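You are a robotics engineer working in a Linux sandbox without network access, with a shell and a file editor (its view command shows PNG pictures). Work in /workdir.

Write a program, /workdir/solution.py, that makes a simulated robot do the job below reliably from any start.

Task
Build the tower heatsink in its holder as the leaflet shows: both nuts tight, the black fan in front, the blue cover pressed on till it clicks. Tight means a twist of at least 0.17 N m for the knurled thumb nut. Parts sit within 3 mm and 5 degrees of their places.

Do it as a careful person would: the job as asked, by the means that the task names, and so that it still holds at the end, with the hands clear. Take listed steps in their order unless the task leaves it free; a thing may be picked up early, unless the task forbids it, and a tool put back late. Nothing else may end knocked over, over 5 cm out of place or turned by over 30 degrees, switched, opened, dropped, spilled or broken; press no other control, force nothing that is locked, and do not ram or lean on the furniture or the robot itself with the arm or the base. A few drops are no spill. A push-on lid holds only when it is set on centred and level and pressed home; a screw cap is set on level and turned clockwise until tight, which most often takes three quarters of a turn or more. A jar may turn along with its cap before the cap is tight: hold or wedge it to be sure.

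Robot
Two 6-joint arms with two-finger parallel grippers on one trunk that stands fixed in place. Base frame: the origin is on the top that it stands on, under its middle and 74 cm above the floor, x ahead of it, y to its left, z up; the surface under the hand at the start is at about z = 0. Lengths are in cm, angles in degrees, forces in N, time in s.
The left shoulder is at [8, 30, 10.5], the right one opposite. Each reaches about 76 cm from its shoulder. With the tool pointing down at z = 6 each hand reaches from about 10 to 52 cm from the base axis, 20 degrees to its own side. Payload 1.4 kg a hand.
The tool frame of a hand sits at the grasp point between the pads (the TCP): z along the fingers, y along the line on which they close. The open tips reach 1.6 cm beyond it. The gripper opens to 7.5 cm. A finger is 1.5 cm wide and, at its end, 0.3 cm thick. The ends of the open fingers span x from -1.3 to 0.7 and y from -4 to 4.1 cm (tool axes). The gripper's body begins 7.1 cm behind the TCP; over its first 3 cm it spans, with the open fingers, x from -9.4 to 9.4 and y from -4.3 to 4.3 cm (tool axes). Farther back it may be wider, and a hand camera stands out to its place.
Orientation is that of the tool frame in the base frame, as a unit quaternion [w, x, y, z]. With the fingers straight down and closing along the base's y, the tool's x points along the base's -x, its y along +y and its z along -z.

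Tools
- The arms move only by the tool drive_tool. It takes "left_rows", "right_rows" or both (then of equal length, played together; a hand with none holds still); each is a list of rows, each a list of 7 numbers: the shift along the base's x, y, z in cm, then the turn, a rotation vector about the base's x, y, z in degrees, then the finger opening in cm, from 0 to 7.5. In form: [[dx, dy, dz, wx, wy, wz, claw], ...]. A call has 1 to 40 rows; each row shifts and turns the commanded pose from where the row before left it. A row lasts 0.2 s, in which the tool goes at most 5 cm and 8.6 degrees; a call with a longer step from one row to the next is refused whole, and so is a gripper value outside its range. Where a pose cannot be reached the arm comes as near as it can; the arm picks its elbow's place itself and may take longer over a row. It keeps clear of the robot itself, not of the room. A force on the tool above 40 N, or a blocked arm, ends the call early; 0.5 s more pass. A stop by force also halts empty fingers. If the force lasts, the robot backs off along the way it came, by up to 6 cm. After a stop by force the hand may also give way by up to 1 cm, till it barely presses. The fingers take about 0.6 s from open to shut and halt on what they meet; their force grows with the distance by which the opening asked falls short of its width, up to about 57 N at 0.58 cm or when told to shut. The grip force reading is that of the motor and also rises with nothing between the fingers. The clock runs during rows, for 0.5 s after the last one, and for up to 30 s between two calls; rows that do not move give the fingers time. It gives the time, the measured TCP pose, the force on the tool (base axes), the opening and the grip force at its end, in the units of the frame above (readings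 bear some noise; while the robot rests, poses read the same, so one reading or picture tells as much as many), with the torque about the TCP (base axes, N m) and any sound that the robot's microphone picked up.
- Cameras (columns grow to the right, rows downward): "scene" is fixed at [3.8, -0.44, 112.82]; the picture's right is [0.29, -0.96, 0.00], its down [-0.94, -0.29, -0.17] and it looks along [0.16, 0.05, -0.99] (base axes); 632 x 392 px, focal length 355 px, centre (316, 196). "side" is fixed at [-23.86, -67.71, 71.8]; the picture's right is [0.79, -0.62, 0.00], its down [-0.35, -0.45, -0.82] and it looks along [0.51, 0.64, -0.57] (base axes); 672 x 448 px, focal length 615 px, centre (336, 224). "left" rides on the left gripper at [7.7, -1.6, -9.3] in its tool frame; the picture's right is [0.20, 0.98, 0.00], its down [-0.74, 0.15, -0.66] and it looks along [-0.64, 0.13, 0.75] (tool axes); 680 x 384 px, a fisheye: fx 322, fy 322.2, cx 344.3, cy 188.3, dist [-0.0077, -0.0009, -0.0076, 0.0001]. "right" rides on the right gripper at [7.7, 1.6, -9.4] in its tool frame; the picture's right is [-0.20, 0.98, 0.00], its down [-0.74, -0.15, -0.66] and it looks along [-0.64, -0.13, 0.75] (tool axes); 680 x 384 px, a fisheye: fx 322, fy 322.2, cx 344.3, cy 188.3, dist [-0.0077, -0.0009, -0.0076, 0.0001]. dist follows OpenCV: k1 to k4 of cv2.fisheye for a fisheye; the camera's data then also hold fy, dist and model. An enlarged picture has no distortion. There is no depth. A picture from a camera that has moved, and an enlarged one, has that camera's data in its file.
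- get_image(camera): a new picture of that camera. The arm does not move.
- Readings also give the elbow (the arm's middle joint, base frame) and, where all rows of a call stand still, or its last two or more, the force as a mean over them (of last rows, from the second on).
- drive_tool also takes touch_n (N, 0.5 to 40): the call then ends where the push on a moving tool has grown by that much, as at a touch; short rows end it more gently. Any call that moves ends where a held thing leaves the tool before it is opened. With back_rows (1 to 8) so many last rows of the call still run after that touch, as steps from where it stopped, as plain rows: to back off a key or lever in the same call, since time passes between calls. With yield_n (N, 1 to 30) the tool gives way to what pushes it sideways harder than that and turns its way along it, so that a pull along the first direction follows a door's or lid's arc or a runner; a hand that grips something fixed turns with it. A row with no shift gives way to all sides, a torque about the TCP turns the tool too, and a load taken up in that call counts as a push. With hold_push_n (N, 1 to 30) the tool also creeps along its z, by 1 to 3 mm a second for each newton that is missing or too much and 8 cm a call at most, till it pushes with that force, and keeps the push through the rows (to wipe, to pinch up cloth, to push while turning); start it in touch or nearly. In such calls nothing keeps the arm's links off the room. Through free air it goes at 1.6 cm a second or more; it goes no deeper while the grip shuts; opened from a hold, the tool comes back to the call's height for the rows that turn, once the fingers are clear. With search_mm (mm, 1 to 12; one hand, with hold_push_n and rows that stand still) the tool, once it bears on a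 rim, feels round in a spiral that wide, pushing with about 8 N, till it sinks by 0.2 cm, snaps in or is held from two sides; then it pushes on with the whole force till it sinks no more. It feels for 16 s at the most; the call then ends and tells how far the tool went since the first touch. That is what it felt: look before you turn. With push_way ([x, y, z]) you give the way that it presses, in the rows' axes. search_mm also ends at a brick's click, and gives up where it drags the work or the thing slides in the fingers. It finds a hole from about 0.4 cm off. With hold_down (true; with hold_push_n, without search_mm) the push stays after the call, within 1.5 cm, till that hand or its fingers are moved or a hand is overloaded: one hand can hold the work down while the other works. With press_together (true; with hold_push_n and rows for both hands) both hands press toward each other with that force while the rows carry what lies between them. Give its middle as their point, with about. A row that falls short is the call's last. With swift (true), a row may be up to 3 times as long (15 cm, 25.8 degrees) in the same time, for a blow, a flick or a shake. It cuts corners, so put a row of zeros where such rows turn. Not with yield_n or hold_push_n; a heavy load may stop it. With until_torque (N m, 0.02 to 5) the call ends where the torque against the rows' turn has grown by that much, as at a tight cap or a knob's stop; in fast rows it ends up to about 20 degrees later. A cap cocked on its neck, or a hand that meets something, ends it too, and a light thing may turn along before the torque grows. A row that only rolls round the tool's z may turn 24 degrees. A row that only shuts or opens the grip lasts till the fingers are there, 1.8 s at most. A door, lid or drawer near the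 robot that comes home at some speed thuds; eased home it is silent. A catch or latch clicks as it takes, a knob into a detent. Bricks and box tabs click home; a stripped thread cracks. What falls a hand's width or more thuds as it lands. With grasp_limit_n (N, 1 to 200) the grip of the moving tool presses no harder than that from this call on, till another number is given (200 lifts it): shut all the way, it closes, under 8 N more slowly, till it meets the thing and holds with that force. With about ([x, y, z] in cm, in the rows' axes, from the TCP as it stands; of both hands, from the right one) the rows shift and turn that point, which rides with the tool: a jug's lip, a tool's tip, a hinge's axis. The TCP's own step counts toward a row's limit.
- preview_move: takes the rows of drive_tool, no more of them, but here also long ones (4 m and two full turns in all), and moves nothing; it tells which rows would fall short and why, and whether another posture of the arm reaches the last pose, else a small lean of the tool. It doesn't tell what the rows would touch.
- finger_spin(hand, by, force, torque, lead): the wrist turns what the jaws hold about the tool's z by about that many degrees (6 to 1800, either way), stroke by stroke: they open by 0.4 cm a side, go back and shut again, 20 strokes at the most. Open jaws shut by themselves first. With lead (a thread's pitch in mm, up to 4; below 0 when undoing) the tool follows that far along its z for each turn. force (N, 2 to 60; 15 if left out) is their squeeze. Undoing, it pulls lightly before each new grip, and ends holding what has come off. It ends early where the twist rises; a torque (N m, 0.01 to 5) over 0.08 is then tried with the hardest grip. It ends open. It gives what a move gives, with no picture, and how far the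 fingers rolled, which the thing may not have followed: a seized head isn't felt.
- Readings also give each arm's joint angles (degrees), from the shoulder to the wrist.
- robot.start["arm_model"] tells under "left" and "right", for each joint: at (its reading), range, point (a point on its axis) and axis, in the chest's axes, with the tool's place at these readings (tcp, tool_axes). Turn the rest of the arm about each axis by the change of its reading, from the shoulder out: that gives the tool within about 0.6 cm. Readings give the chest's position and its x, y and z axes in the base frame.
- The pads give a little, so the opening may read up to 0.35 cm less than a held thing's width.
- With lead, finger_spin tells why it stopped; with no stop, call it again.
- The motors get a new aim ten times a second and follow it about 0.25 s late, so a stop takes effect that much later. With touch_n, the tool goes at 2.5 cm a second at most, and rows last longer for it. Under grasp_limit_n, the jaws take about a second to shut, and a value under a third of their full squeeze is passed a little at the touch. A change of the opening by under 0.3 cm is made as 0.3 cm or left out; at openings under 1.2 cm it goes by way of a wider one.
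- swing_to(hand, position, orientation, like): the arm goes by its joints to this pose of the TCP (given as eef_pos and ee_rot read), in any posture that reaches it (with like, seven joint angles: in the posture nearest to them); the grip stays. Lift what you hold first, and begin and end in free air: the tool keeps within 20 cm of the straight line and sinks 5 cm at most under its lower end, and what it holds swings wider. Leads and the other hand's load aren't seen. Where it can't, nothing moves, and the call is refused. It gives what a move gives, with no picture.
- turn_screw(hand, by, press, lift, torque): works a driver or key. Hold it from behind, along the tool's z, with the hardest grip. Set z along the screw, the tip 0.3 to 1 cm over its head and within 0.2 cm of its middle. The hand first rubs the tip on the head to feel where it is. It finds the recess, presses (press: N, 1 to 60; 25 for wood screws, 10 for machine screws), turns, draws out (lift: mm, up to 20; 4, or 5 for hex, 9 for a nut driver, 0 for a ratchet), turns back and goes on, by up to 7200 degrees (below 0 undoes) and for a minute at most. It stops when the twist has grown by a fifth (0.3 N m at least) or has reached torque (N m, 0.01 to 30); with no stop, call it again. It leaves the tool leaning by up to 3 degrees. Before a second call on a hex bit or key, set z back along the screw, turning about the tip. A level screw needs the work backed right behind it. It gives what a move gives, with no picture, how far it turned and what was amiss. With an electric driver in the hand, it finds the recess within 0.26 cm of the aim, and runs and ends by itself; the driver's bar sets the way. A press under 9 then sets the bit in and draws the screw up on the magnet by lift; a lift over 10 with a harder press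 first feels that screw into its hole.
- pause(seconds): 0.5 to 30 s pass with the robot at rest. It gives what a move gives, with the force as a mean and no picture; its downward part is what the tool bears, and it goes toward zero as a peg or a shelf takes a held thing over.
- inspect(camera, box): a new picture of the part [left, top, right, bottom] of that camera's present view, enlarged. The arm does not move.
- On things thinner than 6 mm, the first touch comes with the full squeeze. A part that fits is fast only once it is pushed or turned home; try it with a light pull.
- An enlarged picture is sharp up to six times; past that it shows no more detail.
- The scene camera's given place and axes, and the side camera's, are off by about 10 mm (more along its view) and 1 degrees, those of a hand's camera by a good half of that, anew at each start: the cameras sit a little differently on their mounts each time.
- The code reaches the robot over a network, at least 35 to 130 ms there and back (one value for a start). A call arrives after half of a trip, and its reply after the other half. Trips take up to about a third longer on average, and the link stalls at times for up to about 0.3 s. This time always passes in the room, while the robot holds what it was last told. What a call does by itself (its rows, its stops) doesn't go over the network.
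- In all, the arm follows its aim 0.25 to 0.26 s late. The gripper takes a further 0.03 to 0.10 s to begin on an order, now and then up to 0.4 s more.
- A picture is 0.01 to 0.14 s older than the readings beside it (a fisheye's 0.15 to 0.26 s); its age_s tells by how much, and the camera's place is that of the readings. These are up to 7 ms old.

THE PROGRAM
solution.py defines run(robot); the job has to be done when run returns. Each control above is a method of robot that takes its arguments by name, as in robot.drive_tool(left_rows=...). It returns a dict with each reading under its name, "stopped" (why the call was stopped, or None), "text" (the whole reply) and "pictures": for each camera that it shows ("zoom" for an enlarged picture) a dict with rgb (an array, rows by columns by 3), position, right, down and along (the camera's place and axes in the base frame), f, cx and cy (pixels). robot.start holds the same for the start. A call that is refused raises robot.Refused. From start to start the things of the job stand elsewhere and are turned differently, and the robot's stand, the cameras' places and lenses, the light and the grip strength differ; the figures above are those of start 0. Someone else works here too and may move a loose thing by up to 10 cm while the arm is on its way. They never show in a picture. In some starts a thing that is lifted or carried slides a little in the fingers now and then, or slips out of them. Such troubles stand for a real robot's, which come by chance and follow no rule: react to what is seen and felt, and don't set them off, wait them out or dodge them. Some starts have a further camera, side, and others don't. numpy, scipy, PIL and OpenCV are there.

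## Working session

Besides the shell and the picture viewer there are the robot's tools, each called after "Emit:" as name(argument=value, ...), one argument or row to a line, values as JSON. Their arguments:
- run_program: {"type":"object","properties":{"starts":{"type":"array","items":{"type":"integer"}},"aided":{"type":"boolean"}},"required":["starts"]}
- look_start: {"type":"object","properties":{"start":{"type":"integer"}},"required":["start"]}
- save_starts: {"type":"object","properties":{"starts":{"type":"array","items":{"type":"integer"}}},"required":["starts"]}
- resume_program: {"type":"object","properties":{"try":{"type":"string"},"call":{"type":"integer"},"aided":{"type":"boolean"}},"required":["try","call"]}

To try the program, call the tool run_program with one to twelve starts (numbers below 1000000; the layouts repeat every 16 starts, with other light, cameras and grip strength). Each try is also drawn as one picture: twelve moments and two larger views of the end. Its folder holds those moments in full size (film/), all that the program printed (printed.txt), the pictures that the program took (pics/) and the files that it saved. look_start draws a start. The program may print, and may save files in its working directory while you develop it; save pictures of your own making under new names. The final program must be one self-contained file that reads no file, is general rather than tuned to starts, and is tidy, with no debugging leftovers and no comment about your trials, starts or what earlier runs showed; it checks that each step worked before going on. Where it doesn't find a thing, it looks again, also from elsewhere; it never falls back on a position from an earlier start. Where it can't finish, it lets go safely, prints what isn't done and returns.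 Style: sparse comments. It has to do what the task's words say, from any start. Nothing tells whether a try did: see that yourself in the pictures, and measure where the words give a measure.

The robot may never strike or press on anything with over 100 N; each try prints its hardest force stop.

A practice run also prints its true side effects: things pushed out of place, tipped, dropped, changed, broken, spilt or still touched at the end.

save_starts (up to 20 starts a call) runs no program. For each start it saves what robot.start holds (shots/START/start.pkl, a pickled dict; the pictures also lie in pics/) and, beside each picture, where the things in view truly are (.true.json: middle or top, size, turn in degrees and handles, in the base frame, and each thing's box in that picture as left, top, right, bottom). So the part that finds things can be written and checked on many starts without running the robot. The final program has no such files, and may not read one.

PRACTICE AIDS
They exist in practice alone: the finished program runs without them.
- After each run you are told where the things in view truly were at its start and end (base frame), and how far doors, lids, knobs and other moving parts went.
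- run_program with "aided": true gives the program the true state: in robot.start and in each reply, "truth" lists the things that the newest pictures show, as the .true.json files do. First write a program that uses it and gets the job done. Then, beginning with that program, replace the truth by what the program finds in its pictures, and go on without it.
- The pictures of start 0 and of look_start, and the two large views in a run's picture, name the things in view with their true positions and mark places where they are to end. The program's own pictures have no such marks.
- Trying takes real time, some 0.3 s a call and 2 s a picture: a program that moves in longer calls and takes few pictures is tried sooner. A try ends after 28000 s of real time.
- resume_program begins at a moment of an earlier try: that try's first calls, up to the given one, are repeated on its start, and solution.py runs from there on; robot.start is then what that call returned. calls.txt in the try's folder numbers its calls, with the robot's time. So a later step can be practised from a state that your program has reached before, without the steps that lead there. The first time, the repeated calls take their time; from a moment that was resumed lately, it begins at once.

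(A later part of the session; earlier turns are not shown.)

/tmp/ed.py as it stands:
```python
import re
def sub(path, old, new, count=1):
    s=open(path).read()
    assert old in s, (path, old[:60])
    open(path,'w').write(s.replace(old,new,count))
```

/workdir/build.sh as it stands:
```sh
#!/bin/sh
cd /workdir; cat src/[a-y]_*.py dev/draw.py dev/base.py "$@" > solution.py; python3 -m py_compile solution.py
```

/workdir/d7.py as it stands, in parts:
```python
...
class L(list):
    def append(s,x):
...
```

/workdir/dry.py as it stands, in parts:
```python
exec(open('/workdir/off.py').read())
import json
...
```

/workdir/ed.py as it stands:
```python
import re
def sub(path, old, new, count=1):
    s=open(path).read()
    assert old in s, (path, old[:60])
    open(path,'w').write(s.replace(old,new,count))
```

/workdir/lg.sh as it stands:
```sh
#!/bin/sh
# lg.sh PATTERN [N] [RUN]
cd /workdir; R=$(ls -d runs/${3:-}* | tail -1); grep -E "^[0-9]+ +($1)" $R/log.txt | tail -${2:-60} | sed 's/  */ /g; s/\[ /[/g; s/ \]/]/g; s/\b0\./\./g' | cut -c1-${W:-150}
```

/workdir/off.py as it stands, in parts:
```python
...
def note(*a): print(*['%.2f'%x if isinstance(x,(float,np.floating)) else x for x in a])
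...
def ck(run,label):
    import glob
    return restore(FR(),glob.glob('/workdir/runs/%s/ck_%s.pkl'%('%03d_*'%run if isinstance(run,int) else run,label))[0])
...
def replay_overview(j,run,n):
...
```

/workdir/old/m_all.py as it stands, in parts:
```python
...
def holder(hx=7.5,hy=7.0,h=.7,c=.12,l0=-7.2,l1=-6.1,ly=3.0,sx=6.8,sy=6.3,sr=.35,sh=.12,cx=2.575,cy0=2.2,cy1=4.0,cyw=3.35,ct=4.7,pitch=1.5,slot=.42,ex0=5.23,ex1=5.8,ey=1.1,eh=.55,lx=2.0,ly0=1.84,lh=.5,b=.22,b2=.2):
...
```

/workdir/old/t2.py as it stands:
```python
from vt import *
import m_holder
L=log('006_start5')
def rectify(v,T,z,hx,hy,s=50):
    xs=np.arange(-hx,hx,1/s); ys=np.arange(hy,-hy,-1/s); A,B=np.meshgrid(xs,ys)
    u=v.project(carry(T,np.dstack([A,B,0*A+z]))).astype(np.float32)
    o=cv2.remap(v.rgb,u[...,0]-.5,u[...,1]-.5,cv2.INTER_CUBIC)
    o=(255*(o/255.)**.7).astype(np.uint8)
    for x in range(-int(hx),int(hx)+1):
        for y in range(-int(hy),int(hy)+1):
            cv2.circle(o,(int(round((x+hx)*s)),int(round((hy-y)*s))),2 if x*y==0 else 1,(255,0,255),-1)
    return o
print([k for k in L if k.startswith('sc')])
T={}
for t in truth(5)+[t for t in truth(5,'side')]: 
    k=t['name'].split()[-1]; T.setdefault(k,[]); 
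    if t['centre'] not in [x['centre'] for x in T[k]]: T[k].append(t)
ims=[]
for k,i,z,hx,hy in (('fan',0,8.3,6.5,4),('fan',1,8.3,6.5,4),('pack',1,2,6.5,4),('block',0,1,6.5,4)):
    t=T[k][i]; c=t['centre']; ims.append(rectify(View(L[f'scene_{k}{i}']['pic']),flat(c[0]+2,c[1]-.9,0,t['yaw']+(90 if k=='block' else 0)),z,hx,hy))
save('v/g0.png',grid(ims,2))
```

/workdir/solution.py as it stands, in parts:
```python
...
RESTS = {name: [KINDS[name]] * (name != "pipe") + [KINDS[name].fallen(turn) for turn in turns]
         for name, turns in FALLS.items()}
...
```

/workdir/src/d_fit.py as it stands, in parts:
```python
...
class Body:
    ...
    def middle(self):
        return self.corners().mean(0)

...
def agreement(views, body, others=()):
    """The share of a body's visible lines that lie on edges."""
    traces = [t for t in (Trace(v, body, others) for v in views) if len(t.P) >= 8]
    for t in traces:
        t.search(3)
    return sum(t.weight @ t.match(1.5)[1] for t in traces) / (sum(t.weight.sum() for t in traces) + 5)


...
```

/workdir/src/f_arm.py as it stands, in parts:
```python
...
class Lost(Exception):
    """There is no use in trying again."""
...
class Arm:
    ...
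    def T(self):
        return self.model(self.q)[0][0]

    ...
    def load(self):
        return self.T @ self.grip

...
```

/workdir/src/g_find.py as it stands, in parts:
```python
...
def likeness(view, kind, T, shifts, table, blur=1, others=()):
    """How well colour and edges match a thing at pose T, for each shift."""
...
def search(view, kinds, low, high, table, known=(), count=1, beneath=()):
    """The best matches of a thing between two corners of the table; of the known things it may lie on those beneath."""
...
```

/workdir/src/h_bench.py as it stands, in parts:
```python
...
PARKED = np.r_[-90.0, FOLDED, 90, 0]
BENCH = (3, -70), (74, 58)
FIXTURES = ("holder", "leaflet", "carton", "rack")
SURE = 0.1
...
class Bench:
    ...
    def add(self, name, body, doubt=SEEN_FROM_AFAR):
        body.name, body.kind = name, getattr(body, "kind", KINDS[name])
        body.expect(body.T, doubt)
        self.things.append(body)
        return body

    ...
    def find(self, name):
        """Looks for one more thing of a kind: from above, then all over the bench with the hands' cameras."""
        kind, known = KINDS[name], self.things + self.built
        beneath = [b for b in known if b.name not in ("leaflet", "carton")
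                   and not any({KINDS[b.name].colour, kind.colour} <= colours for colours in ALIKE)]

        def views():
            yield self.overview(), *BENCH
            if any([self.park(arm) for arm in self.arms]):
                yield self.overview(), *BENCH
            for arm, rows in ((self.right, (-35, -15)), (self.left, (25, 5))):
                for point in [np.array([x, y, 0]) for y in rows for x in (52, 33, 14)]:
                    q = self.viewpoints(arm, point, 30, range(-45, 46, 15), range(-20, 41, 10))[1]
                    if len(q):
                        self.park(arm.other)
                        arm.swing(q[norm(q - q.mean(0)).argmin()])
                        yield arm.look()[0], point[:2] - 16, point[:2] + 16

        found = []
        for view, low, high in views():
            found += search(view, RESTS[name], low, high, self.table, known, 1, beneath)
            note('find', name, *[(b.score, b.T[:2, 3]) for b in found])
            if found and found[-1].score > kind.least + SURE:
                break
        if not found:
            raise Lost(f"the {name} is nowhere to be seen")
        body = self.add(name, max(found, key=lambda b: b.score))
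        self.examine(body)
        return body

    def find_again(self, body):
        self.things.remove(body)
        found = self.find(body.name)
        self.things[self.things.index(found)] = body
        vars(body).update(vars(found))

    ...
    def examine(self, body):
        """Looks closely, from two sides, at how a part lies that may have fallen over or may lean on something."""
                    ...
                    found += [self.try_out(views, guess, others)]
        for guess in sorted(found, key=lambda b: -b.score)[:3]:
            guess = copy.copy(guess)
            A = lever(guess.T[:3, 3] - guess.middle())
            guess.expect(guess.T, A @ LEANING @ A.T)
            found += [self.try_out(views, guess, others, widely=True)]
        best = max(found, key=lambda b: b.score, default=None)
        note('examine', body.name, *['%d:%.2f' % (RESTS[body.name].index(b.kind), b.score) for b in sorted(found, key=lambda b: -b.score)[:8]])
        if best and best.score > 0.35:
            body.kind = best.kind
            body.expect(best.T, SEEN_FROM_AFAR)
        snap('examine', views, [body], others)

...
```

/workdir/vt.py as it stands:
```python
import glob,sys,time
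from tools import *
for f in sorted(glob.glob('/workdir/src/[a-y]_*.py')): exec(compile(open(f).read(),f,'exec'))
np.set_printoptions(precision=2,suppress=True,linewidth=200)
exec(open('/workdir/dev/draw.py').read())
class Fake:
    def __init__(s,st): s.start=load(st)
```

```bash
cd /workdir; cat > d9.py <<'EOF'
exec(open('/workdir/off.py').read())
for r in ['040_start0','041_start10','041_start12','041_start13']:
    j=ck(r,'step00'); v=replay_overview(j,r,int(sorted(glob.glob('runs/%s/pics/*_scene.png'%r))[1].split('/')[-1][:3]))
    known=j.things+j.built
    for be in ([j.holder],[]):
      for b in search(v,RESTS['nut'],*BENCH,j.table,known,3,be): print(r,len(be),RESTS['nut'].index(b.kind),round(b.score,2),b.middle()-j.holder.T[:3,3],likeness(v,b.kind,b.T,np.zeros((1,3)),j.table,1,known),agreement([v],b,known))
EOF
python3 d9.py 2>&1 | cut -c1-200
```

```text
040_start0 1 1 0.6 [-6.98 -1.85  1.79] (array([0.73], dtype=float32), array([0.67])) 0.49055781469505244
040_start0 1 1 0.59 [-6.96  1.92  1.79] (array([0.71], dtype=float32), array([0.63])) 0.4799497191363504
041_start10 1 1 0.57 [-7.   -2.01  1.79] (array([0.74], dtype=float32), array([0.6])) 0.4486621198416891
041_start10 1 1 0.55 [-7.    1.78  1.79] (array([0.7], dtype=float32), array([0.57])) 0.43178173619884663
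041_start10 1 1 0.52 [-34.5  -51.96   0.99] (array([0.69], dtype=float32), array([0.6])) 0.3940733213955719
041_start10 0 1 0.52 [-34.5  -51.96   0.99] (array([0.69], dtype=float32), array([0.6])) 0.3940733213955719
041_start12 1 1 0.59 [-34.46  46.22   0.99] (array([0.84], dtype=float32), array([0.5])) 0.4202158341185513
041_start12 1 1 0.58 [-7.1   1.76  1.79] (array([0.7], dtype=float32), array([0.62])) 0.4771725631874018
041_start12 1 1 0.56 [-7.02 -2.08  1.79] (array([0.68], dtype=float32), array([0.65])) 0.4670560102290972
041_start12 0 1 0.59 [-34.46  46.22   0.99] (array([0.84], dtype=float32), array([0.5])) 0.4202158341185513
041_start12 0 1 0.52 [-34.43  49.23   0.99] (array([0.85], dtype=float32), array([0.38])) 0.3154492642521439
041_start13 1 1 0.6 [-34.72  44.35   0.99] (array([0.92], dtype=float32), array([0.56])) 0.39132521217553795
041_start13 1 1 0.6 [-33.98 -22.52   0.99] (array([0.86], dtype=float32), array([0.48])) 0.415679822083649
041_start13 1 1 0.54 [-6.98 -1.87  1.79] (array([0.62], dtype=float32), array([0.65])) 0.4714573744309878
041_start13 0 1 0.6 [-34.72  44.35   0.99] (array([0.92], dtype=float32), array([0.56])) 0.39132521217553795
041_start13 0 1 0.6 [-33.98 -22.52   0.99] (array([0.86], dtype=float32), array([0.48])) 0.415679822083649
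```

```bash
cd /workdir; cat > /tmp/e.py <<'EOF'
exec(open('/workdir/ed.py').read())
p='src/h_bench.py'
s=open(p).read()
a=s.index('        found = []\n        for view, low, high in views():'); b=s.index('    def find_again')
s=s[:a]+'''        doubted = []
        for view, low, high in views():
            for _ in range(3):
                found = search(view, RESTS[name], low, high, self.table, known + doubted, 1, beneath)
                note('find', name, *[(b.score, b.T[:2, 3]) for b in found])
                if not found:
                    break
                self.examine(self.add(name, found[0]))
                if found[0].score > kind.least + SURE:
                    return found[0]
                doubted.append(self.things.pop())
        if not any(b.score > kind.least - SURE for b in doubted):
            raise Lost(f"the {name} is nowhere to be seen")
        return self.add(name, max(doubted, key=lambda b: b.score))

'''+s[b:]
s=s.replace('''        if best and best.score > 0.35:
''','''        body.score = best.score if best else 0
        if body.score > 0.35:
''').replace('BENCH = (3, -70), (74, 58)','BENCH = (6, -70), (74, 58)')
open(p,'w').write(s)
EOF
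python3 /tmp/e.py; ./build.sh dev/t.py; grep -h "examine" runs/04*/log.txt | cut -c1-150; python3 - <<'EOF'
import pickle
L=pickle.load(open('/workdir/layouts.pkl','rb'))
print(min(t['centre'][0] for th in (L.values() if isinstance(L,dict) else L) for t in th))
EOF
```

```text
275 examine nut 0:0.89 0:0.85 2:0.77 2:0.77 2:0.77 2:0.77 2:0.77 2:0.77
8.5
```

```bash
cd /workdir; cat build.sh; cat dev/t2.py; cat final.py
```

```text
#!/bin/sh
cd /workdir; cat src/[a-y]_*.py dev/draw.py dev/base.py "$@" > solution.py; python3 -m py_compile solution.py
def run(robot):
    SPY[0]=robot=Spy(robot); note('BEGIN',time.strftime('%X')); j=Job(robot); j.survey()
    note([(b.name,b.T[:2,3],round(yaw_of(b.T))) for b in j.things+j.built])
    for a in j.arms:
        j.calibrate(a); note(a.errors[:15])
        if a is j.left: j.park(a)
    keep(j,'cal'); note('END',time.strftime('%X'))
import re,glob,py_compile
out=[]
for f in sorted(glob.glob('/workdir/src/[a-y]_*.py')):
    for l in open(f).read().splitlines():
        if re.match(r'\s*(note|snap|keep)\(',l) or l.endswith('# dev'): continue
        out.append(l)
s='\n'.join(out)+'\n'
s=re.sub(r'\n+(# -{20,})',r'\n\n\n\1',s)
open('/workdir/solution.py','w').write(s); py_compile.compile('/workdir/solution.py',doraise=True)
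print(len(out),'lines; longest',max(map(len,out)))
for i,l in enumerate(s.splitlines()):
    if len(l)>120: print(i+1,len(l))
```

Emit:
run_program(
  starts=[14,15,0,3,4,7],
  aided=true,
)

```text
start 14: the program ran to its end; ended at 1718 s after 852 calls; force stops 0; side effects: none; picture: runs/042_start14/film.png
truly, at the start (base frame, cm): copper base block middle [10.6, 10.9, 1.6], turned 82.0 degrees; looped heat pipe middle [35.6, 23.5, 7.0], turned -90.0 degrees; looped heat pipe middle [39.4, 23.5, 7.0], turned -90.0 degrees; looped heat pipe middle [43.4, 23.5, 7.0], turned -90.0 degrees; clamp bar middle [22.7, 29.9, 0.9], turned 95.0 degrees; fin pack middle [12.2, -2.3, 1.0], turned 16.0 degrees; fin pack middle [26.5, -38.0, 1.0], turned -55.0 degrees; fin pack middle [23.2, -22.2, 1.0], turned 150.0 degrees; fin pack middle [48.1, -31.7, 1.0], turned -26.0 degrees; slide-on fan middle [33.9, -23.3, 4.2], turned -112.0 degrees; slide-on fan middle [35.9, -35.9, 4.2], turned -81.0 degrees; knurled thumb nut middle [32.3, 13.4, 0.7], turned -128.0 degrees; knurled thumb nut middle [19.9, 11.1, 0.7], turned -101.0 degrees; top cover middle [39.6, 11.5, 0.7], turned -100.0 degrees; carton middle [43.0, 48.5, 4.5], turned 0.0 degrees; carton middle [43.0, -54.5, 4.5], turned 0.0 degrees
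truly, at the end (base frame, cm): copper base block middle [32.0, -5.5, 2.4], turned 90.0 degrees; looped heat pipe middle [33.5, -5.5, 7.6], turned -90.0 degrees; looped heat pipe middle [32.0, -5.5, 7.6], turned -90.0 degrees; looped heat pipe middle [30.5, -5.5, 7.6], turned -90.0 degrees; clamp bar middle [32.0, -5.5, 3.1], turned 90.0 degrees; fin pack middle [32.0, -5.5, 7.8], turned 90.0 degrees; fin pack middle [32.0, -5.5, 11.8], turned 90.0 degrees; fin pack middle [32.0, -5.5, 5.8], turned -90.0 degrees; fin pack middle [32.0, -5.5, 9.8], turned 90.0 degrees; slide-on fan middle [28.7, -5.5, 8.9], turned -90.0 degrees; slide-on fan middle [35.4, -5.5, 8.9], turned 90.0 degrees; knurled thumb nut middle [27.8, -5.5, 3.7], turned 82.0 degrees; knurled thumb nut middle [36.2, -5.5, 3.7], turned -58.0 degrees; top cover middle [32.0, -5.5, 13.5], turned -90.0 degrees; carton middle [43.0, 48.5, 4.5], turned 0.0 degrees; carton middle [43.0, -54.5, 4.5], turned 0.0 degrees
The heatsink is built.

start 15: the program ran to its end; ended at 1586 s after 792 calls; force stops 0; side effects: none; picture: runs/042_start15/film.png
truly, at the start (base frame, cm): copper base block middle [38.3, 28.8, 1.6], turned -60.0 degrees; looped heat pipe middle [40.6, 18.5, 7.0], turned -90.0 degrees; looped heat pipe middle [44.4, 18.5, 7.0], turned -90.0 degrees; looped heat pipe middle [48.4, 18.5, 7.0], turned -90.0 degrees; clamp bar middle [16.1, 20.9, 0.9], turned -132.0 degrees; fin pack middle [36.6, -32.7, 1.0], turned -115.0 degrees; fin pack middle [19.2, -12.7, 1.0], turned 123.0 degrees; fin pack middle [37.2, -44.4, 1.0], turned -62.0 degrees; fin pack middle [21.6, -28.4, 1.0], turned -75.0 degrees; slide-on fan middle [46.8, -23.1, 4.2], turned -109.0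 degrees; slide-on fan middle [47.9, -37.9, 4.2], turned -10.0 degrees; knurled thumb nut middle [34.9, 13.0, 0.7], turned -118.0 degrees; knurled thumb nut middle [25.6, -4.3, 0.7], turned -18.0 degrees; top cover middle [43.1, 3.7, 0.7], turned -18.0 degrees; carton middle [48.0, 43.5, 4.5], turned 0.0 degrees; carton middle [48.0, -59.5, 4.5], turned 0.0 degrees
truly, at the end (base frame, cm): copper base block middle [37.0, -10.5, 2.4], turned 89.0 degrees; looped heat pipe middle [38.5, -10.5, 7.6], turned -90.0 degrees; looped heat pipe middle [37.0, -10.5, 7.6], turned -90.0 degrees; looped heat pipe middle [35.5, -10.5, 7.6], turned -90.0 degrees; clamp bar middle [37.1, -10.4, 3.1], turned -91.0 degrees; fin pack middle [37.0, -10.5, 7.8], turned -90.0 degrees; fin pack middle [37.0, -10.5, 5.8], turned 90.0 degrees; fin pack middle [37.0, -10.5, 11.8], turned 90.0 degrees; fin pack middle [37.0, -10.5, 9.8], turned 90.0 degrees; slide-on fan middle [33.6, -10.4, 8.9], turned -90.0 degrees; slide-on fan middle [40.3, -10.5, 8.9], turned 90.0 degrees; knurled thumb nut middle [41.2, -10.6, 3.7], turned -117.0 degrees; knurled thumb nut middle [32.8, -10.4, 3.7], turned -24.0 degrees; top cover middle [37.0, -10.5, 13.5], turned 90.0 degrees
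The heatsink is built.

start 0: the program ran to its end; ended at 2702 s after 1456 calls; force stops 13, the hardest at 42 N; side effects: none; picture: runs/042_start0/film.png
truly, at the start (base frame, cm): copper base block middle [20.2, 19.7, 1.6], turned 83.0 degrees; looped heat pipe middle [35.6, 23.5, 7.0], turned -90.0 degrees; looped heat pipe middle [39.4, 23.5, 7.0], turned -90.0 degrees; looped heat pipe middle [43.4, 23.5, 7.0], turned -90.0 degrees; clamp bar middle [57.2, 28.4, 0.9], turned -167.0 degrees; fin pack middle [25.2, -30.9, 1.0], turned 106.0 degrees; fin pack middle [8.5, -11.4, 1.0], turned 6.0 degrees; fin pack middle [53.1, -31.6, 1.0], turned -105.0 degrees; fin pack middle [21.5, -17.6, 1.0], turned -111.0 degrees; slide-on fan middle [37.9, -19.7, 4.2], turned 29.0 degrees; slide-on fan middle [38.3, -33.8, 4.2], turned -71.0 degrees; knurled thumb nut middle [14.6, 1.5, 0.7], turned 15.0 degrees; knurled thumb nut middle [24.0, 6.4, 0.7], turned -154.0 degrees; top cover middle [38.4, 11.3, 0.7], turned -107.0 degrees; carton middle [43.0, 48.5, 4.5], turned 0.0 degrees; carton middle [43.0, -54.5, 4.5], turned 0.0 degrees
truly, at the end (base frame, cm): copper base block middle [32.0, -5.5, 2.4], turned 89.0 degrees; looped heat pipe middle [33.5, -5.5, 7.6], turned -90.0 degrees; looped heat pipe middle [32.0, -5.5, 7.6], turned -90.0 degrees; looped heat pipe middle [30.5, -5.5, 7.6], turned -90.0 degrees; clamp bar middle [31.9, -5.5, 3.1], turned -91.0 degrees; fin pack middle [32.0, -5.6, 9.8], turned -90.0 degrees; fin pack middle [32.0, -5.5, 7.8], turned 90.0 degrees; fin pack middle [32.0, -5.6, 11.8], turned 90.0 degrees; fin pack middle [32.0, -5.5, 5.8], turned -90.0 degrees; slide-on fan middle [28.6, -5.5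, 8.9], turned -90.0 degrees; slide-on fan middle [35.3, -5.6, 8.9], turned 90.0 degrees; knurled thumb nut middle [36.2, -5.6, 3.7], turned 23.0 degrees; knurled thumb nut middle [27.8, -5.4, 3.7], turned 177.0 degrees; top cover middle [38.9, 12.5, 0.7], turned -105.0 degrees; carton middle [43.0, -54.5, 4.5], turned 0.0 degrees; carton middle [43.0, 48.5, 4.5], turned 0.0 degrees
Stopped: no hand can take the cover. Not done: the cover, pressing the cover on

start 3: the program ran to its end; ended at 1621 s after 785 calls; force stops 0; side effects: none; picture: runs/042_start3/film.png
truly, at the start (base frame, cm): copper base block middle [28.2, 19.4, 1.6], turned 58.0 degrees; looped heat pipe middle [40.6, 18.5, 7.0], turned -90.0 degrees; looped heat pipe middle [44.4, 18.5, 7.0], turned -90.0 degrees; looped heat pipe middle [48.4, 18.5, 7.0], turned -90.0 degrees; clamp bar middle [60.1, 26.3, 0.9], turned -110.0 degrees; fin pack middle [18.6, -14.3, 1.0], turned 95.0 degrees; fin pack middle [23.1, -40.1, 1.0], turned -98.0 degrees; fin pack middle [16.2, -1.3, 1.0], turned -49.0 degrees; fin pack middle [36.5, -43.7, 1.0], turned -40.0 degrees; slide-on fan middle [35.1, -26.2, 4.2], turned -116.0 degrees; slide-on fan middle [44.8, -31.8, 4.2], turned -128.0 degrees; knurled thumb nut middle [25.6, -1.1, 0.7], turned -63.0 degrees; knurled thumb nut middle [33.5, 6.2, 0.7], turned -114.0 degrees; top cover middle [45.5, 1.7, 0.7], turned -105.0 degrees; carton middle [48.0, 43.5, 4.5], turned 0.0 degrees; tower heatsink leaflet middle [62.2, -10.5, 13.3], turned -91.0 degrees
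truly, at the end (base frame, cm): copper base block middle [37.0, -10.5, 2.4], turned -91.0 degrees; looped heat pipe middle [38.5, -10.5, 7.6], turned -90.0 degrees; looped heat pipe middle [37.0, -10.5, 7.6], turned -90.0 degrees; looped heat pipe middle [35.5, -10.5, 7.6], turned -90.0 degrees; clamp bar middle [37.0, -10.5, 3.1], turned -91.0 degrees; fin pack middle [37.0, -10.6, 5.8], turned 90.0 degrees; fin pack middle [37.0, -10.5, 9.8], turned 90.0 degrees; fin pack middle [37.0, -10.5, 7.8], turned -90.0 degrees; fin pack middle [37.0, -10.5, 11.8], turned 90.0 degrees; slide-on fan middle [33.7, -10.6, 8.9], turned -90.0 degrees; slide-on fan middle [40.3, -10.5, 8.9], turned 90.0 degrees; knurled thumb nut middle [32.8, -10.5, 3.7], turned -63.0 degrees; knurled thumb nut middle [41.2, -10.6, 3.7], turned -66.0 degrees; top cover middle [37.0, -10.5, 13.5], turned -90.0 degrees; carton middle [48.0, -59.5, 4.5], turned 0.0 degrees
The heatsink is built.

start 4: the program ran to its end; ended at 1806 s after 934 calls; force stops 0; side effects: none; picture: runs/042_start4/film.png
truly, at the start (base frame, cm): copper base block middle [10.8, -5.9, 1.6], turned 22.0 degrees; looped heat pipe middle [40.6, 18.5, 7.0], turned -90.0 degrees; looped heat pipe middle [44.4, 18.5, 7.0], turned -90.0 degrees; looped heat pipe middle [48.4, 18.5, 7.0], turned -90.0 degrees; clamp bar middle [30.4, 15.5, 0.9], turned 66.0 degrees; fin pack middle [21.8, -10.2, 1.0], turned 40.0 degrees; fin pack middle [25.6, -24.5, 1.0], turned -152.0 degrees; fin pack middle [41.7, -44.2, 1.0], turned 30.0 degrees; fin pack middle [60.5, -41.9, 1.0], turned 159.0 degrees; slide-on fan middle [44.2, -26.0, 4.2], turned -62.0 degrees; slide-on fan middle [35.3, -26.9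, 4.2], turned -95.0 degrees; knurled thumb nut middle [30.8, 1.3, 0.7], turned -63.0 degrees; knurled thumb nut middle [25.0, 3.2, 0.7], turned 169.0 degrees; top cover middle [43.5, 6.6, 0.7], turned -63.0 degrees; carton middle [48.0, 43.5, 4.5], turned 0.0 degrees; carton middle [48.0, -59.5, 4.5], turned 0.0 degrees
truly, at the end (base frame, cm): copper base block middle [37.0, -10.5, 2.4], turned 89.0 degrees; looped heat pipe middle [38.5, -10.5, 7.6], turned -90.0 degrees; looped heat pipe middle [37.0, -10.5, 7.6], turned -90.0 degrees; looped heat pipe middle [35.5, -10.5, 7.6], turned -90.0 degrees; clamp bar middle [37.1, -10.5, 3.1], turned -91.0 degrees; fin pack middle [37.0, -10.5, 5.8], turned 90.0 degrees; fin pack middle [37.0, -10.6, 7.8], turned -90.0 degrees; fin pack middle [37.0, -10.6, 9.8], turned 90.0 degrees; fin pack middle [37.0, -10.6, 11.8], turned -90.0 degrees; slide-on fan middle [33.7, -10.5, 8.9], turned -90.0 degrees; slide-on fan middle [40.3, -10.5, 8.9], turned 90.0 degrees; knurled thumb nut middle [32.8, -10.5, 3.7], turned -89.0 degrees; knurled thumb nut middle [41.2, -10.6, 3.7], turned 159.0 degrees; top cover middle [37.0, -10.5, 13.5], turned -90.0 degrees; carton middle [48.0, 43.5, 4.5], turned 0.0 degrees; carton middle [48.0, -59.5, 4.5], turned 0.0 degrees
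The heatsink is built.

start 7: the program ran to its end; ended at 1573 s after 762 calls; force stops 0; side effects: none; picture: runs/042_start7/film.png
truly, at the start (base frame, cm): copper base block middle [15.3, -6.5, 1.6], turned 46.0 degrees; looped heat pipe middle [40.6, 18.5, 7.0], turned -90.0 degrees; looped heat pipe middle [44.4, 18.5, 7.0], turned -90.0 degrees; looped heat pipe middle [48.4, 18.5, 7.0], turned -90.0 degrees; clamp bar middle [31.9, 27.8, 0.9], turned 112.0 degrees; fin pack middle [58.9, -37.7, 1.0], turned 169.0 degrees; fin pack middle [32.6, -41.4, 1.0], turned -38.0 degrees; fin pack middle [22.1, -23.6, 1.0], turned 21.0 degrees; fin pack middle [17.2, -35.1, 1.0], turned 82.0 degrees; slide-on fan middle [43.8, -24.1, 4.2], turned -97.0 degrees; slide-on fan middle [43.1, -40.8, 4.2], turned -111.0 degrees; knurled thumb nut middle [25.9, -0.1, 0.7], turned -176.0 degrees; knurled thumb nut middle [34.1, 7.7, 0.7], turned 137.0 degrees; top cover middle [46.0, 6.2, 0.7], turned -80.0 degrees; carton middle [48.0, 43.5, 4.5], turned 0.0 degrees; carton middle [48.0, -59.5, 4.5], turned 0.0 degrees
truly, at the end (base frame, cm): copper base block middle [37.0, -10.5, 2.4], turned 90.0 degrees; looped heat pipe middle [38.5, -10.5, 7.6], turned -90.0 degrees; looped heat pipe middle [37.0, -10.5, 7.6], turned -90.0 degrees; looped heat pipe middle [35.5, -10.5, 7.6], turned -90.0 degrees; clamp bar middle [37.0, -10.4, 3.1], turned 90.0 degrees; fin pack middle [37.0, -10.5, 11.8], turned -90.0 degrees; fin pack middle [37.0, -10.5, 7.8], turned 90.0 degrees; fin pack middle [37.0, -10.5, 5.8], turned 90.0 degrees; fin pack middle [37.0, -10.5, 9.8], turned -90.0 degrees; slide-on fan middle [33.7, -10.6, 8.9], turned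 -90.0 degrees; slide-on fan middle [40.3, -10.5, 8.9], turned 90.0 degrees; knurled thumb nut middle [32.8, -10.5, 3.7], turned 177.0 degrees; knurled thumb nut middle [41.2, -10.5, 3.7], turned -9.0 degrees; top cover middle [37.0, -10.5, 13.5], turned -90.0 degrees; carton middle [48.0, 43.5, 4.5], turned 0.0 degrees; carton middle [48.0, -59.5, 4.5], turned 0.0 degrees
The heatsink is built.
```

```bash
cd /workdir; for s in 14 15 3 4 7; do echo "== $s"; W=160 ./lg.sh "TROUBLE|STOP|slipped|find|examine|GAVE" 30 042_start$s; done; echo == 0;  W=160 ./lg.sh "TROUBLE|STOP|slipped|find|examine|GAVE|relay|CHECKPOINT step|seated" 90 042_start0
```

```text
== 14
== 15
659 STOP stopped in row 7 (right hand): the held thing left the tool; the commanded pose is now the measured one
659 TROUBLE the white fan slipped out of the fingers
661 slipped at [36.54 -37.35 6.88]
668 find white fan (np.float64(.6191743034832239), array([40.67, -37.69]))
672 examine white fan 0:.70 0:.66 3:.64 3:.64 3:.64 3:.42 0:.40 3:.37
== 3
== 4
698 STOP stopped in row 16 (right hand): the held thing left the tool; the commanded pose is now the measured one
698 TROUBLE the pack slipped out of the fingers
700 slipped at [31.38 -34.51 16.1]
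707 find pack (np.float64(.8413171167127522), array([31.4, -34.7]))
711 examine pack 0:.91 0:.87 2:.42 2:.40 2:.37 2:.36 2:.36 2:.34
870 STOP stopped in row 11 (left hand): the held thing left the tool; the commanded pose is now the measured one
870 TROUBLE the cover slipped out of the fingers
872 slipped at [31.4 3.46 5.57]
879 find cover
887 find cover (np.float64(.8314674439860409), array([33.57, 4.18]))
891 examine cover 0:.88 0:.86 3:.83 3:.83 3:.83 3:.83 3:.80 3:.80
== 7
== 0
42 CHECKPOINT step00 t=82 real=83 cpu=18 rss=307
77 seated base .33 .56 [.04 -.38 .32 -9.75 .23 -.31] TRUE [. -.1 2.6] yaw 90.0 tilt 9 | mine [.05 -.11 2.65] 89.7 9.8
80 seated base .28 .52 [.04 -.34 .34 -9.7 .09 -.19] TRUE [. -.1 2.6] yaw 90.0 tilt 9 | mine [.04 -.08 2.67] 89.8 9.7
126 seated base .33 .58 [. -.26 .31 -9.5 .25 -.23] TRUE [. . 2.6] yaw 90.0 tilt 9 | mine [.01 -.01 2.64] 89.8 9.5
129 seated base .35 .55 [. -.24 .32 -9.51 -.04 .] TRUE [. . 2.6] yaw 90.0 tilt 9 | mine [. .01 2.65] -90.0 9.5
151 seated base .33 .59 [-.01 -.3 .31 -9.71 .2 .37] TRUE [. -.1 2.6] yaw 91.0 tilt 9 | mine [-.01 -.03 2.64] -89.6 9.7
154 seated base .31 .54 [-.01 -.27 .34 -9.65 -.02 .55] TRUE [. -.1 2.6] yaw 91.0 tilt 9 | mine [-.01 -.01 2.67] -89.4 9.6
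177 seated base .34 .58 [-.01 -.33 .31 -9.69 .21 .09] TRUE [. -.1 2.6] yaw 90.0 tilt 9 | mine [-. -.07 2.64] -89.9 9.7
180 seated base .33 .53 [-.01 -.3 .34 -9.68 .04 .23] TRUE [. -.1 2.6] yaw 90.0 tilt 9 | mine [-.01 -.04 2.67] -89.8 9.7
205 seated base .60 .60 [.04 -.03 .01 -.48 .09 -.15] TRUE [. . 2.4] yaw 90.0 tilt 0 | mine [.04 -.02 2.36] 89.8 .5
205 CHECKPOINT step01 t=310 real=269 cpu=44 rss=307
234 seated pipe .66 .74 [.07 -.02 .06 -.01 -.1 .68] TRUE [1.5 . 7.6] yaw -90.0 tilt 0 | mine [1.56 -.02 7.62] -89.3 .1
234 CHECKPOINT step02 t=354 real=304 cpu=48 rss=307
260 seated pipe .61 .61 [-.09 -.03 -.18 -.04 .78 -1.64] TRUE [. . 7.6] yaw -90.0 tilt 0 | mine [-.01 -.03 7.39] 88.4 .8
260 CHECKPOINT step03 t=395 real=339 cpu=53 rss=307
293 seated pipe .60 .60 [-.15 -.04 -.1 -.02 -.54 -.8] TRUE [-1.6 . 7.6] yaw -90.0 tilt 1 | mine [-1.71 -.04 7.46] 89.2 .5
293 CHECKPOINT step04 t=446 real=390 cpu=57 rss=307
293 relay bar left .73 0 [14. 10.36 .] [. . 150.] True 90 20
294 STOP stopped in row 29 (left hand): the force on the tool passed its limit at 40 N (the readings are from after the stop); the commanded pose is now the me
294 TROUBLE the left arm met something on its way
294 relay bar left .73 0 [14. 10.36 .] [. . 150.] True 90 20
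344 relay bar left .73 0 [16.73 13.64 .] [. . .] True 0 20
397 STOP stopped in row 5 (right hand): the force on the tool passed its limit at 41 N (the readings are from after the stop); the commanded pose is now the me
420 STOP stopped in row 4 (right hand): the force on the tool passed its limit at 42 N (the readings are from after the stop); the commanded pose is now the me
443 STOP stopped in row 4 (right hand): the force on the tool passed its limit at 42 N (the readings are from after the stop); the commanded pose is now the me
469 STOP stopped in row 4 (right hand): the force on the tool passed its limit at 42 N (the readings are from after the stop); the commanded pose is now the me
481 TROUBLE the bar doesn't go in
494 STOP stopped in row 5 (right hand): the force on the tool passed its limit at 42 N (the readings are from after the stop); the commanded pose is now the me
524 STOP stopped in row 5 (right hand): the force on the tool passed its limit at 42 N (the readings are from after the stop); the commanded pose is now the me
529 STOP stopped in row 5 (right hand): the force on the tool passed its limit at 42 N (the readings are from after the stop); the commanded pose is now the me
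551 STOP stopped in row 5 (right hand): the force on the tool passed its limit at 40 N (the readings are from after the stop); the commanded pose is now the me
556 STOP stopped in row 5 (right hand): the force on the tool passed its limit at 42 N (the readings are from after the stop); the commanded pose is now the me
582 STOP stopped in row 5 (right hand): the force on the tool passed its limit at 41 N (the readings are from after the stop); the commanded pose is now the me
587 STOP stopped in row 6 (right hand): the force on the tool passed its limit at 41 N (the readings are from after the stop); the commanded pose is now the me
596 TROUBLE the bar doesn't go in
607 STOP stopped in row 5 (right hand): the force on the tool passed its limit at 40 N (the readings are from after the stop); the commanded pose is now the me
695 TROUBLE the bar doesn't go in
793 seated bar .59 .59 [-.05 .07 .19 .55 -1.77 .04] TRUE [-.1 .1 3.3] yaw -90.0 tilt 2 | mine [-.08 .06 3.29] -90.0 1.9
793 CHECKPOINT step05 t=1172 real=1262 cpu=112 rss=363
949 seated nut .53 .53 [.02 .08 .05 .04 .17 -.] TRUE [-4.2 .1 3.7] yaw 177.0 tilt 0 | mine [-4.18 .08 3.67] 90.0 .2
949 CHECKPOINT step06 t=1535 real=1683 cpu=120 rss=363
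1025 TROUBLE the nut doesn't go in
1126 seated nut .49 .49 [-. -.06 . 1.01 .1 -.] TRUE [4.2 -.1 3.7] yaw 23.0 tilt 0 | mine [4.2 -.07 3.63] 90.0 1.0
1126 CHECKPOINT step07 t=1924 real=2262 cpu=132 rss=363
1155 seated pack .67 .67 [-.05 -.02 -.01 .11 -.11 .38] TRUE [. . 5.8] yaw -90.0 tilt 0 | mine [-.05 -.02 5.79] -89.6 .2
1155 CHECKPOINT step08 t=1972 real=2326 cpu=140 rss=363
1180 seated pack .70 .70 [-.06 -.01 .01 .02 -.15 .18] TRUE [. . 7.8] yaw 90.0 tilt 0 | mine [-.06 -.01 7.81] -89.8 .2
1180 CHECKPOINT step09 t=2017 real=2368 cpu=145 rss=363
1205 seated pack .71 .71 [-.04 .01 -.02 .1 -.01 .1] TRUE [. . 9.8] yaw -90.0 tilt 0 | mine [-.04 . 9.78] -89.9 .1
1205 CHECKPOINT step10 t=2064 real=2418 cpu=150 rss=363
1205 relay pack right .43 0 [14. -2.73 .] [-. -. -120.] True 90 -15
1208 relay pack right .58 0 [14. -2.73 .] [. . .] False 90 35
1248 seated pack .77 .77 [-.02 -.02 -.05 .09 . .22] TRUE [. . 11.8] yaw 90.0 tilt 0 | mine [-.02 -.02 11.75] -89.8 .1
1248 CHECKPOINT step11 t=2147 real=2504 cpu=163 rss=363
1258 find white fan (np.float64(.5111434834348048), array([4.01, 20.72]))
1262 examine white fan 1:.22 2:.20 1:.20 0:.19 1:.19 0:.18 1:.18 1:.18
1262 find white fan
1270 find white fan (np.float64(.7667558057377457), array([36.83, -42.13]))
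1274 examine white fan 1:.69 1:.69 1:.68 1:.68 1:.65 1:.65 1:.64 1:.55
1274 relay white fan right 1.05 1 [10.43 -.66 1.81] [110.4 -29.58 110.4] True 180 0
1293 examine white fan 1:.69 1:.69 1:.68 1:.68 1:.64 1:.64 1:.62 1:.50
1293 relay white fan left 1.04 0 [16.73 7.09 .] [. . 150.] True 0 25
1316 examine white fan 0:.71 3:.69 0:.67 3:.65 3:.40 3:.40 3:.38 0:.38
1350 seated white fan .63 .63 [-.06 -.03 -.1 .22 .36 .72] TRUE [3.3 . 8.9] yaw 90.0 tilt 0 | mine [3.3 -.04 8.82] -89.3 .4
1350 CHECKPOINT step12 t=2463 real=2979 cpu=374 rss=377
1350 relay black fan right .55 0 [29. -22.36 .] [-. -. -150.] True -90 20
1417 seated black fan .51 .51 [.04 -.09 -.12 -.06 -.83 .19] TRUE [-3.4 . 8.9] yaw -90.0 tilt 1 | mine [-3.35 -.09 8.8] -89.8 .8
1417 CHECKPOINT step13 t=2592 real=3225 cpu=397 rss=377
1417 relay cover left 1.05 0 [15.36 -2.73 .] [. . 120.] True 90 20
1428 find cover (np.float64(.5037957727531415), array([64.19, -70.79]))
1428 find cover
1436 find cover
1438 find cover
1440 find cover
1442 find cover
1444 find cover
1447 find cover
1449 find cover
1451 find cover
1453 find cover
1455 find cover
1455 TROUBLE no hand can take the cover
1455 TROUBLE no hand can take the cover
1455 TROUBLE no hand can take the cover
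1455 TROUBLE no hand can take the cover
1455 TROUBLE no hand can take the cover
1455 TROUBLE no hand can take the cover
1455 TROUBLE no hand can take the cover
1455 TROUBLE no hand can take the cover
1455 GAVE UP no hand can take the cover
```

```bash
cd /workdir; for r in runs/042*; do echo $r $(grep -E "^[0-9]+ (hook|fan in|lower|seated .* fan)" $r/log.txt | sed 's/[][]/ /g' | awk '/hook/{f=1;h++;x=$3;y=$4;z=$5;next} /lower/&&f{if(h)printf "H%d[%s,%s,%s] ",h,x,y,z; h=0; printf "%s%s(%s,%s) ",($3=="True"?"S":"f"),$6,$4,$5} /fan in/{f=0} /seated/{printf "=>%s%s | ",substr($3,1,1),$9}'); done | sed 's/\b0\./\./g'
```

```text
runs/042_start0 H4[.14,-.31,-.69] f-.06(.03,-.01) =>w-.1 | H7[.21,-.27,-.72] S4.32(.03,.08) S4.34(.05,.13) f0.08(-.08,.08) =>b-.12 |
runs/042_start14 H4[.13,-.36,-.85] S2.33(.02,-.01) f0.01(.09,.12) =>w-.1 | H7[.29,-.36,-.74] S4.34(.11,.12) S4.36(-.01,.08) S4.35(-.04,.16) S4.36(.07,-.04) S4.38(.01,.29) S4.34(-.13,.17) S4.36(.02,.1) S2.39(-.1,.87) f0.35(-.08,-.) =>b1.92 | =>b1.94 | =>b2.03 | =>b-.1 |
runs/042_start15 H9[.02,-.37,-.69] f0.01(.09,-.08) =>w-.13 | H4[.06,-.23,-.62] f-.06(.05,-.13) =>b-.09 |
runs/042_start3 H4[.06,-.32,-.67] f0.18(-.05,-.02) f0.11(-.01,-.07) =>w-.1 | H4[.03,-.31,-.7] S4.29(.01,.12) S4.29(-.08,.15) S4.3(-.07,.17) S4.26(.02,.14) S4.27(-.07,.39) f0.26(-.17,.04) =>b-.09 |
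runs/042_start4 H4[.18,-.3,-.8] f-.14(.01,.06) =>w-.13 | H4[.14,-.35,-.72] S2.26(.08,.07) S2.37(-.06,.13) S2.31(-.01,.12) S2.38(-.09,.15) S2.27(-.11,.3) f0.21(-.16,.12) =>b-.12 |
runs/042_start7 H4[.09,-.4,-.82] S0.28(-.05,.09) S0.32(-.08,.01) f0.26(-.13,.09) f0.27(-.07,-.1) f0.06(.02,.13) =>w-.14 | H8[.18,-.27,-.76] S4.21(-.03,.03) S4.3(-.08,.13) S2.21(-.07,.15) S2.33(-.01,.1) S2.32(-.06,.22) f0.09(-.16,.03) =>b-.13 |
```

```bash
cd /workdir; sed -n '/CHECKPOINT step00/,/^80 seated/p' runs/042_start0/moves.txt | sed 's/  */ /g; s/\[ /[/g; s/ \]/]/g; s/\b0\./\./g' | cut -c1-190 | tail -48
```

```text
1410 drive t2581 r n3 d[-.04 -.01 .04 .08 -.08 -.07] c0.00 -> p[28.75 -6.27 18.61] F[.66 .67 -.78] M[.04 .01 .02] o2.42 g58 
1411 drive t2585 r n18 d[-.02 .03 -4.54 -. -. .] c0.00 {'touch_n': 10} -> p[28.66 -6.27 14.25] F[.91 1.16 -.02] M[.04 .02 .01] o2.42 g57 
# lower False [-.08 .08 .08 .02 .18 .44] [.91 1.16 -.02]
# fix left .10 .58 [-. . .01 .04 -.04 -.04]
# watch .49 [-.07 -.09 -.05 -.34 .17 -.19] [.02 .04 .03 .17 .15 .14]
# fan in .49 [-.07 -.15 1.69 -.32 .35 .23] TRUE [-3.4 -.1 10.7] yaw -90.0 tilt 1 | mine [-3.39 -.13 10.61] -89.8 .5
1414 drive t2590 r n2 d[. . . . . .] c4.40 -> p[28.65 -6.31 14.24] F[1. .67 .54] M[.02 .01 .01] o4.42 g0 
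1415 drive t2592 r n7 d[.05 -.05 3.58 .02 .28 .2] c4.40 -> p[28.73 -6.31 17.79] F[-.96 -.67 -.95] M[.01 .03 .03] o4.42 g0 
# seated black fan .51 .51 [.04 -.09 -.12 -.06 -.83 .19] TRUE [-3.4 . 8.9] yaw -90.0 tilt 1 | mine [-3.35 -.09 8.8] -89.8 .8
# CHECKPOINT step13 t=2592 real=3225 cpu=397 rss=377
# relay cover left 1.05 0 [15.36 -2.73 .] [. . 120.] True 90 20
1418 drive t2601 r n27 d[-22.69 -47.15 .38 -6.85 26.6 -180.4] c4.40 -> p[6.14 -53.58 18.16] F[.03 .42 -.16] M[.01 . .02] o4.42 g0 
1419 drive t2604 l n8 d[14.12 12.18 -8.11 9.98 3.23 -34.26] c7.50 -> p[39.31 18.15 10.52] F[-1.49 .6 -.54] M[.03 .03 .03] o7.50 g0 
1420 drive t2605 l n2 d[. . . . . .] c6.60 -> p[39.32 18.16 10.44] F[-1.1 .41 -.55] M[.01 -.01 -.01] o6.60 g0 
# study cover 0
# find cover (np.float64(.5037957727531415), array([64.19, -70.79]))
# find cover
1429 drive t2643 l n28 d[-33.31 35.34 7.68 12.32 3.77 193.59] c6.60 -> p[6.03 53.52 18.08] F[.02 1.17 .72] M[.02 . -.01] o6.60 g0 
# find cover
1437 drive t2665 r n16 d[31.63 23.41 -3.37 -1.85 -1.44 86.71] c4.40 -> p[37.65 -30.01 14.87] F[-.7 .23 -.36] M[.01 . -.01] o4.42 g0 
# find cover
1439 drive t2667 r n7 d[-15.59 3.98 .34 .98 10.68 -19.31] c4.40 -> p[22.17 -26.19 15.16] F[-.05 -.43 .04] M[.01 -.01 .03] o4.42 g0 
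# find cover
1441 drive t2670 r n11 d[16.74 5.25 -.32 5.27 -11.95 58.13] c4.40 -> p[38.69 -20.96 14.81] F[-.48 -.06 -.35] M[. .03 .01] o4.42 g0 
# find cover
1443 drive t2673 r n8 d[-17.99 1.42 .33 -6.48 8.89 -3.69] c4.40 -> p[20.89 -19.33 15.29] F[.48 .55 .97] M[.03 .05 .01] o4.42 g0 
# find cover
1445 drive t2678 r n19 d[-14.8 -34.07 3.02 -3.7 -4.81 -121.93] c4.40 -> p[5.99 -53.44 18.23] F[-.21 -.04 -.04] M[.01 .02 .02] o4.42 g0 
1446 drive t2682 l n17 d[31.55 -28.03 -3.27 2.23 -2.45 -93.42] c6.60 -> p[37.36 25.37 14.81] F[-.51 .03 -.07] M[.01 -.01 -.04] o6.60 g0 
# find cover
1448 drive t2684 l n8 d[-16.79 -2.44 .17 .94 9.74 10.58] c6.60 -> p[20.9 22.81 15.11] F[.94 -.13 .82] M[.03 .02 .] o6.60 g0 
# find cover
1450 drive t2687 l n9 d[19.43 -7.87 -.11 -5.7 -9.17 -47.7] c6.60 -> p[39.95 15.18 14.88] F[-1.5 .09 -.92] M[.06 .02 .05] o6.60 g0 
# find cover
1452 drive t2690 l n8 d[-17.68 -.97 .16 7.18 6.87 .51] c6.60 -> p[22.6 13.99 15.1] F[1.13 -.75 .54] M[-.04 -.02 .02] o6.60 g0 
# find cover
1454 drive t2692 l n9 d[-18.46 .01 .17 -.26 -1.44 .46] c6.60 -> p[3.99 14.08 15.19] F[-.13 -.54 .41] M[. .03 -.04] o6.60 g0 
# find cover
# TROUBLE no hand can take the cover
# TROUBLE no hand can take the cover
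# TROUBLE no hand can take the cover
# TROUBLE no hand can take the cover
# TROUBLE no hand can take the cover
# TROUBLE no hand can take the cover
# TROUBLE no hand can take the cover
# TROUBLE no hand can take the cover
# GAVE UP no hand can take the cover
1456 drive t2702 l n23 d[1.95 39.29 2.87 1.7 -1.51 129.61] c6.60 -> p[5.91 53.36 18.08] F[-.16 -.92 -.63] M[-.02 .04 .04] o6.60 g0 
```

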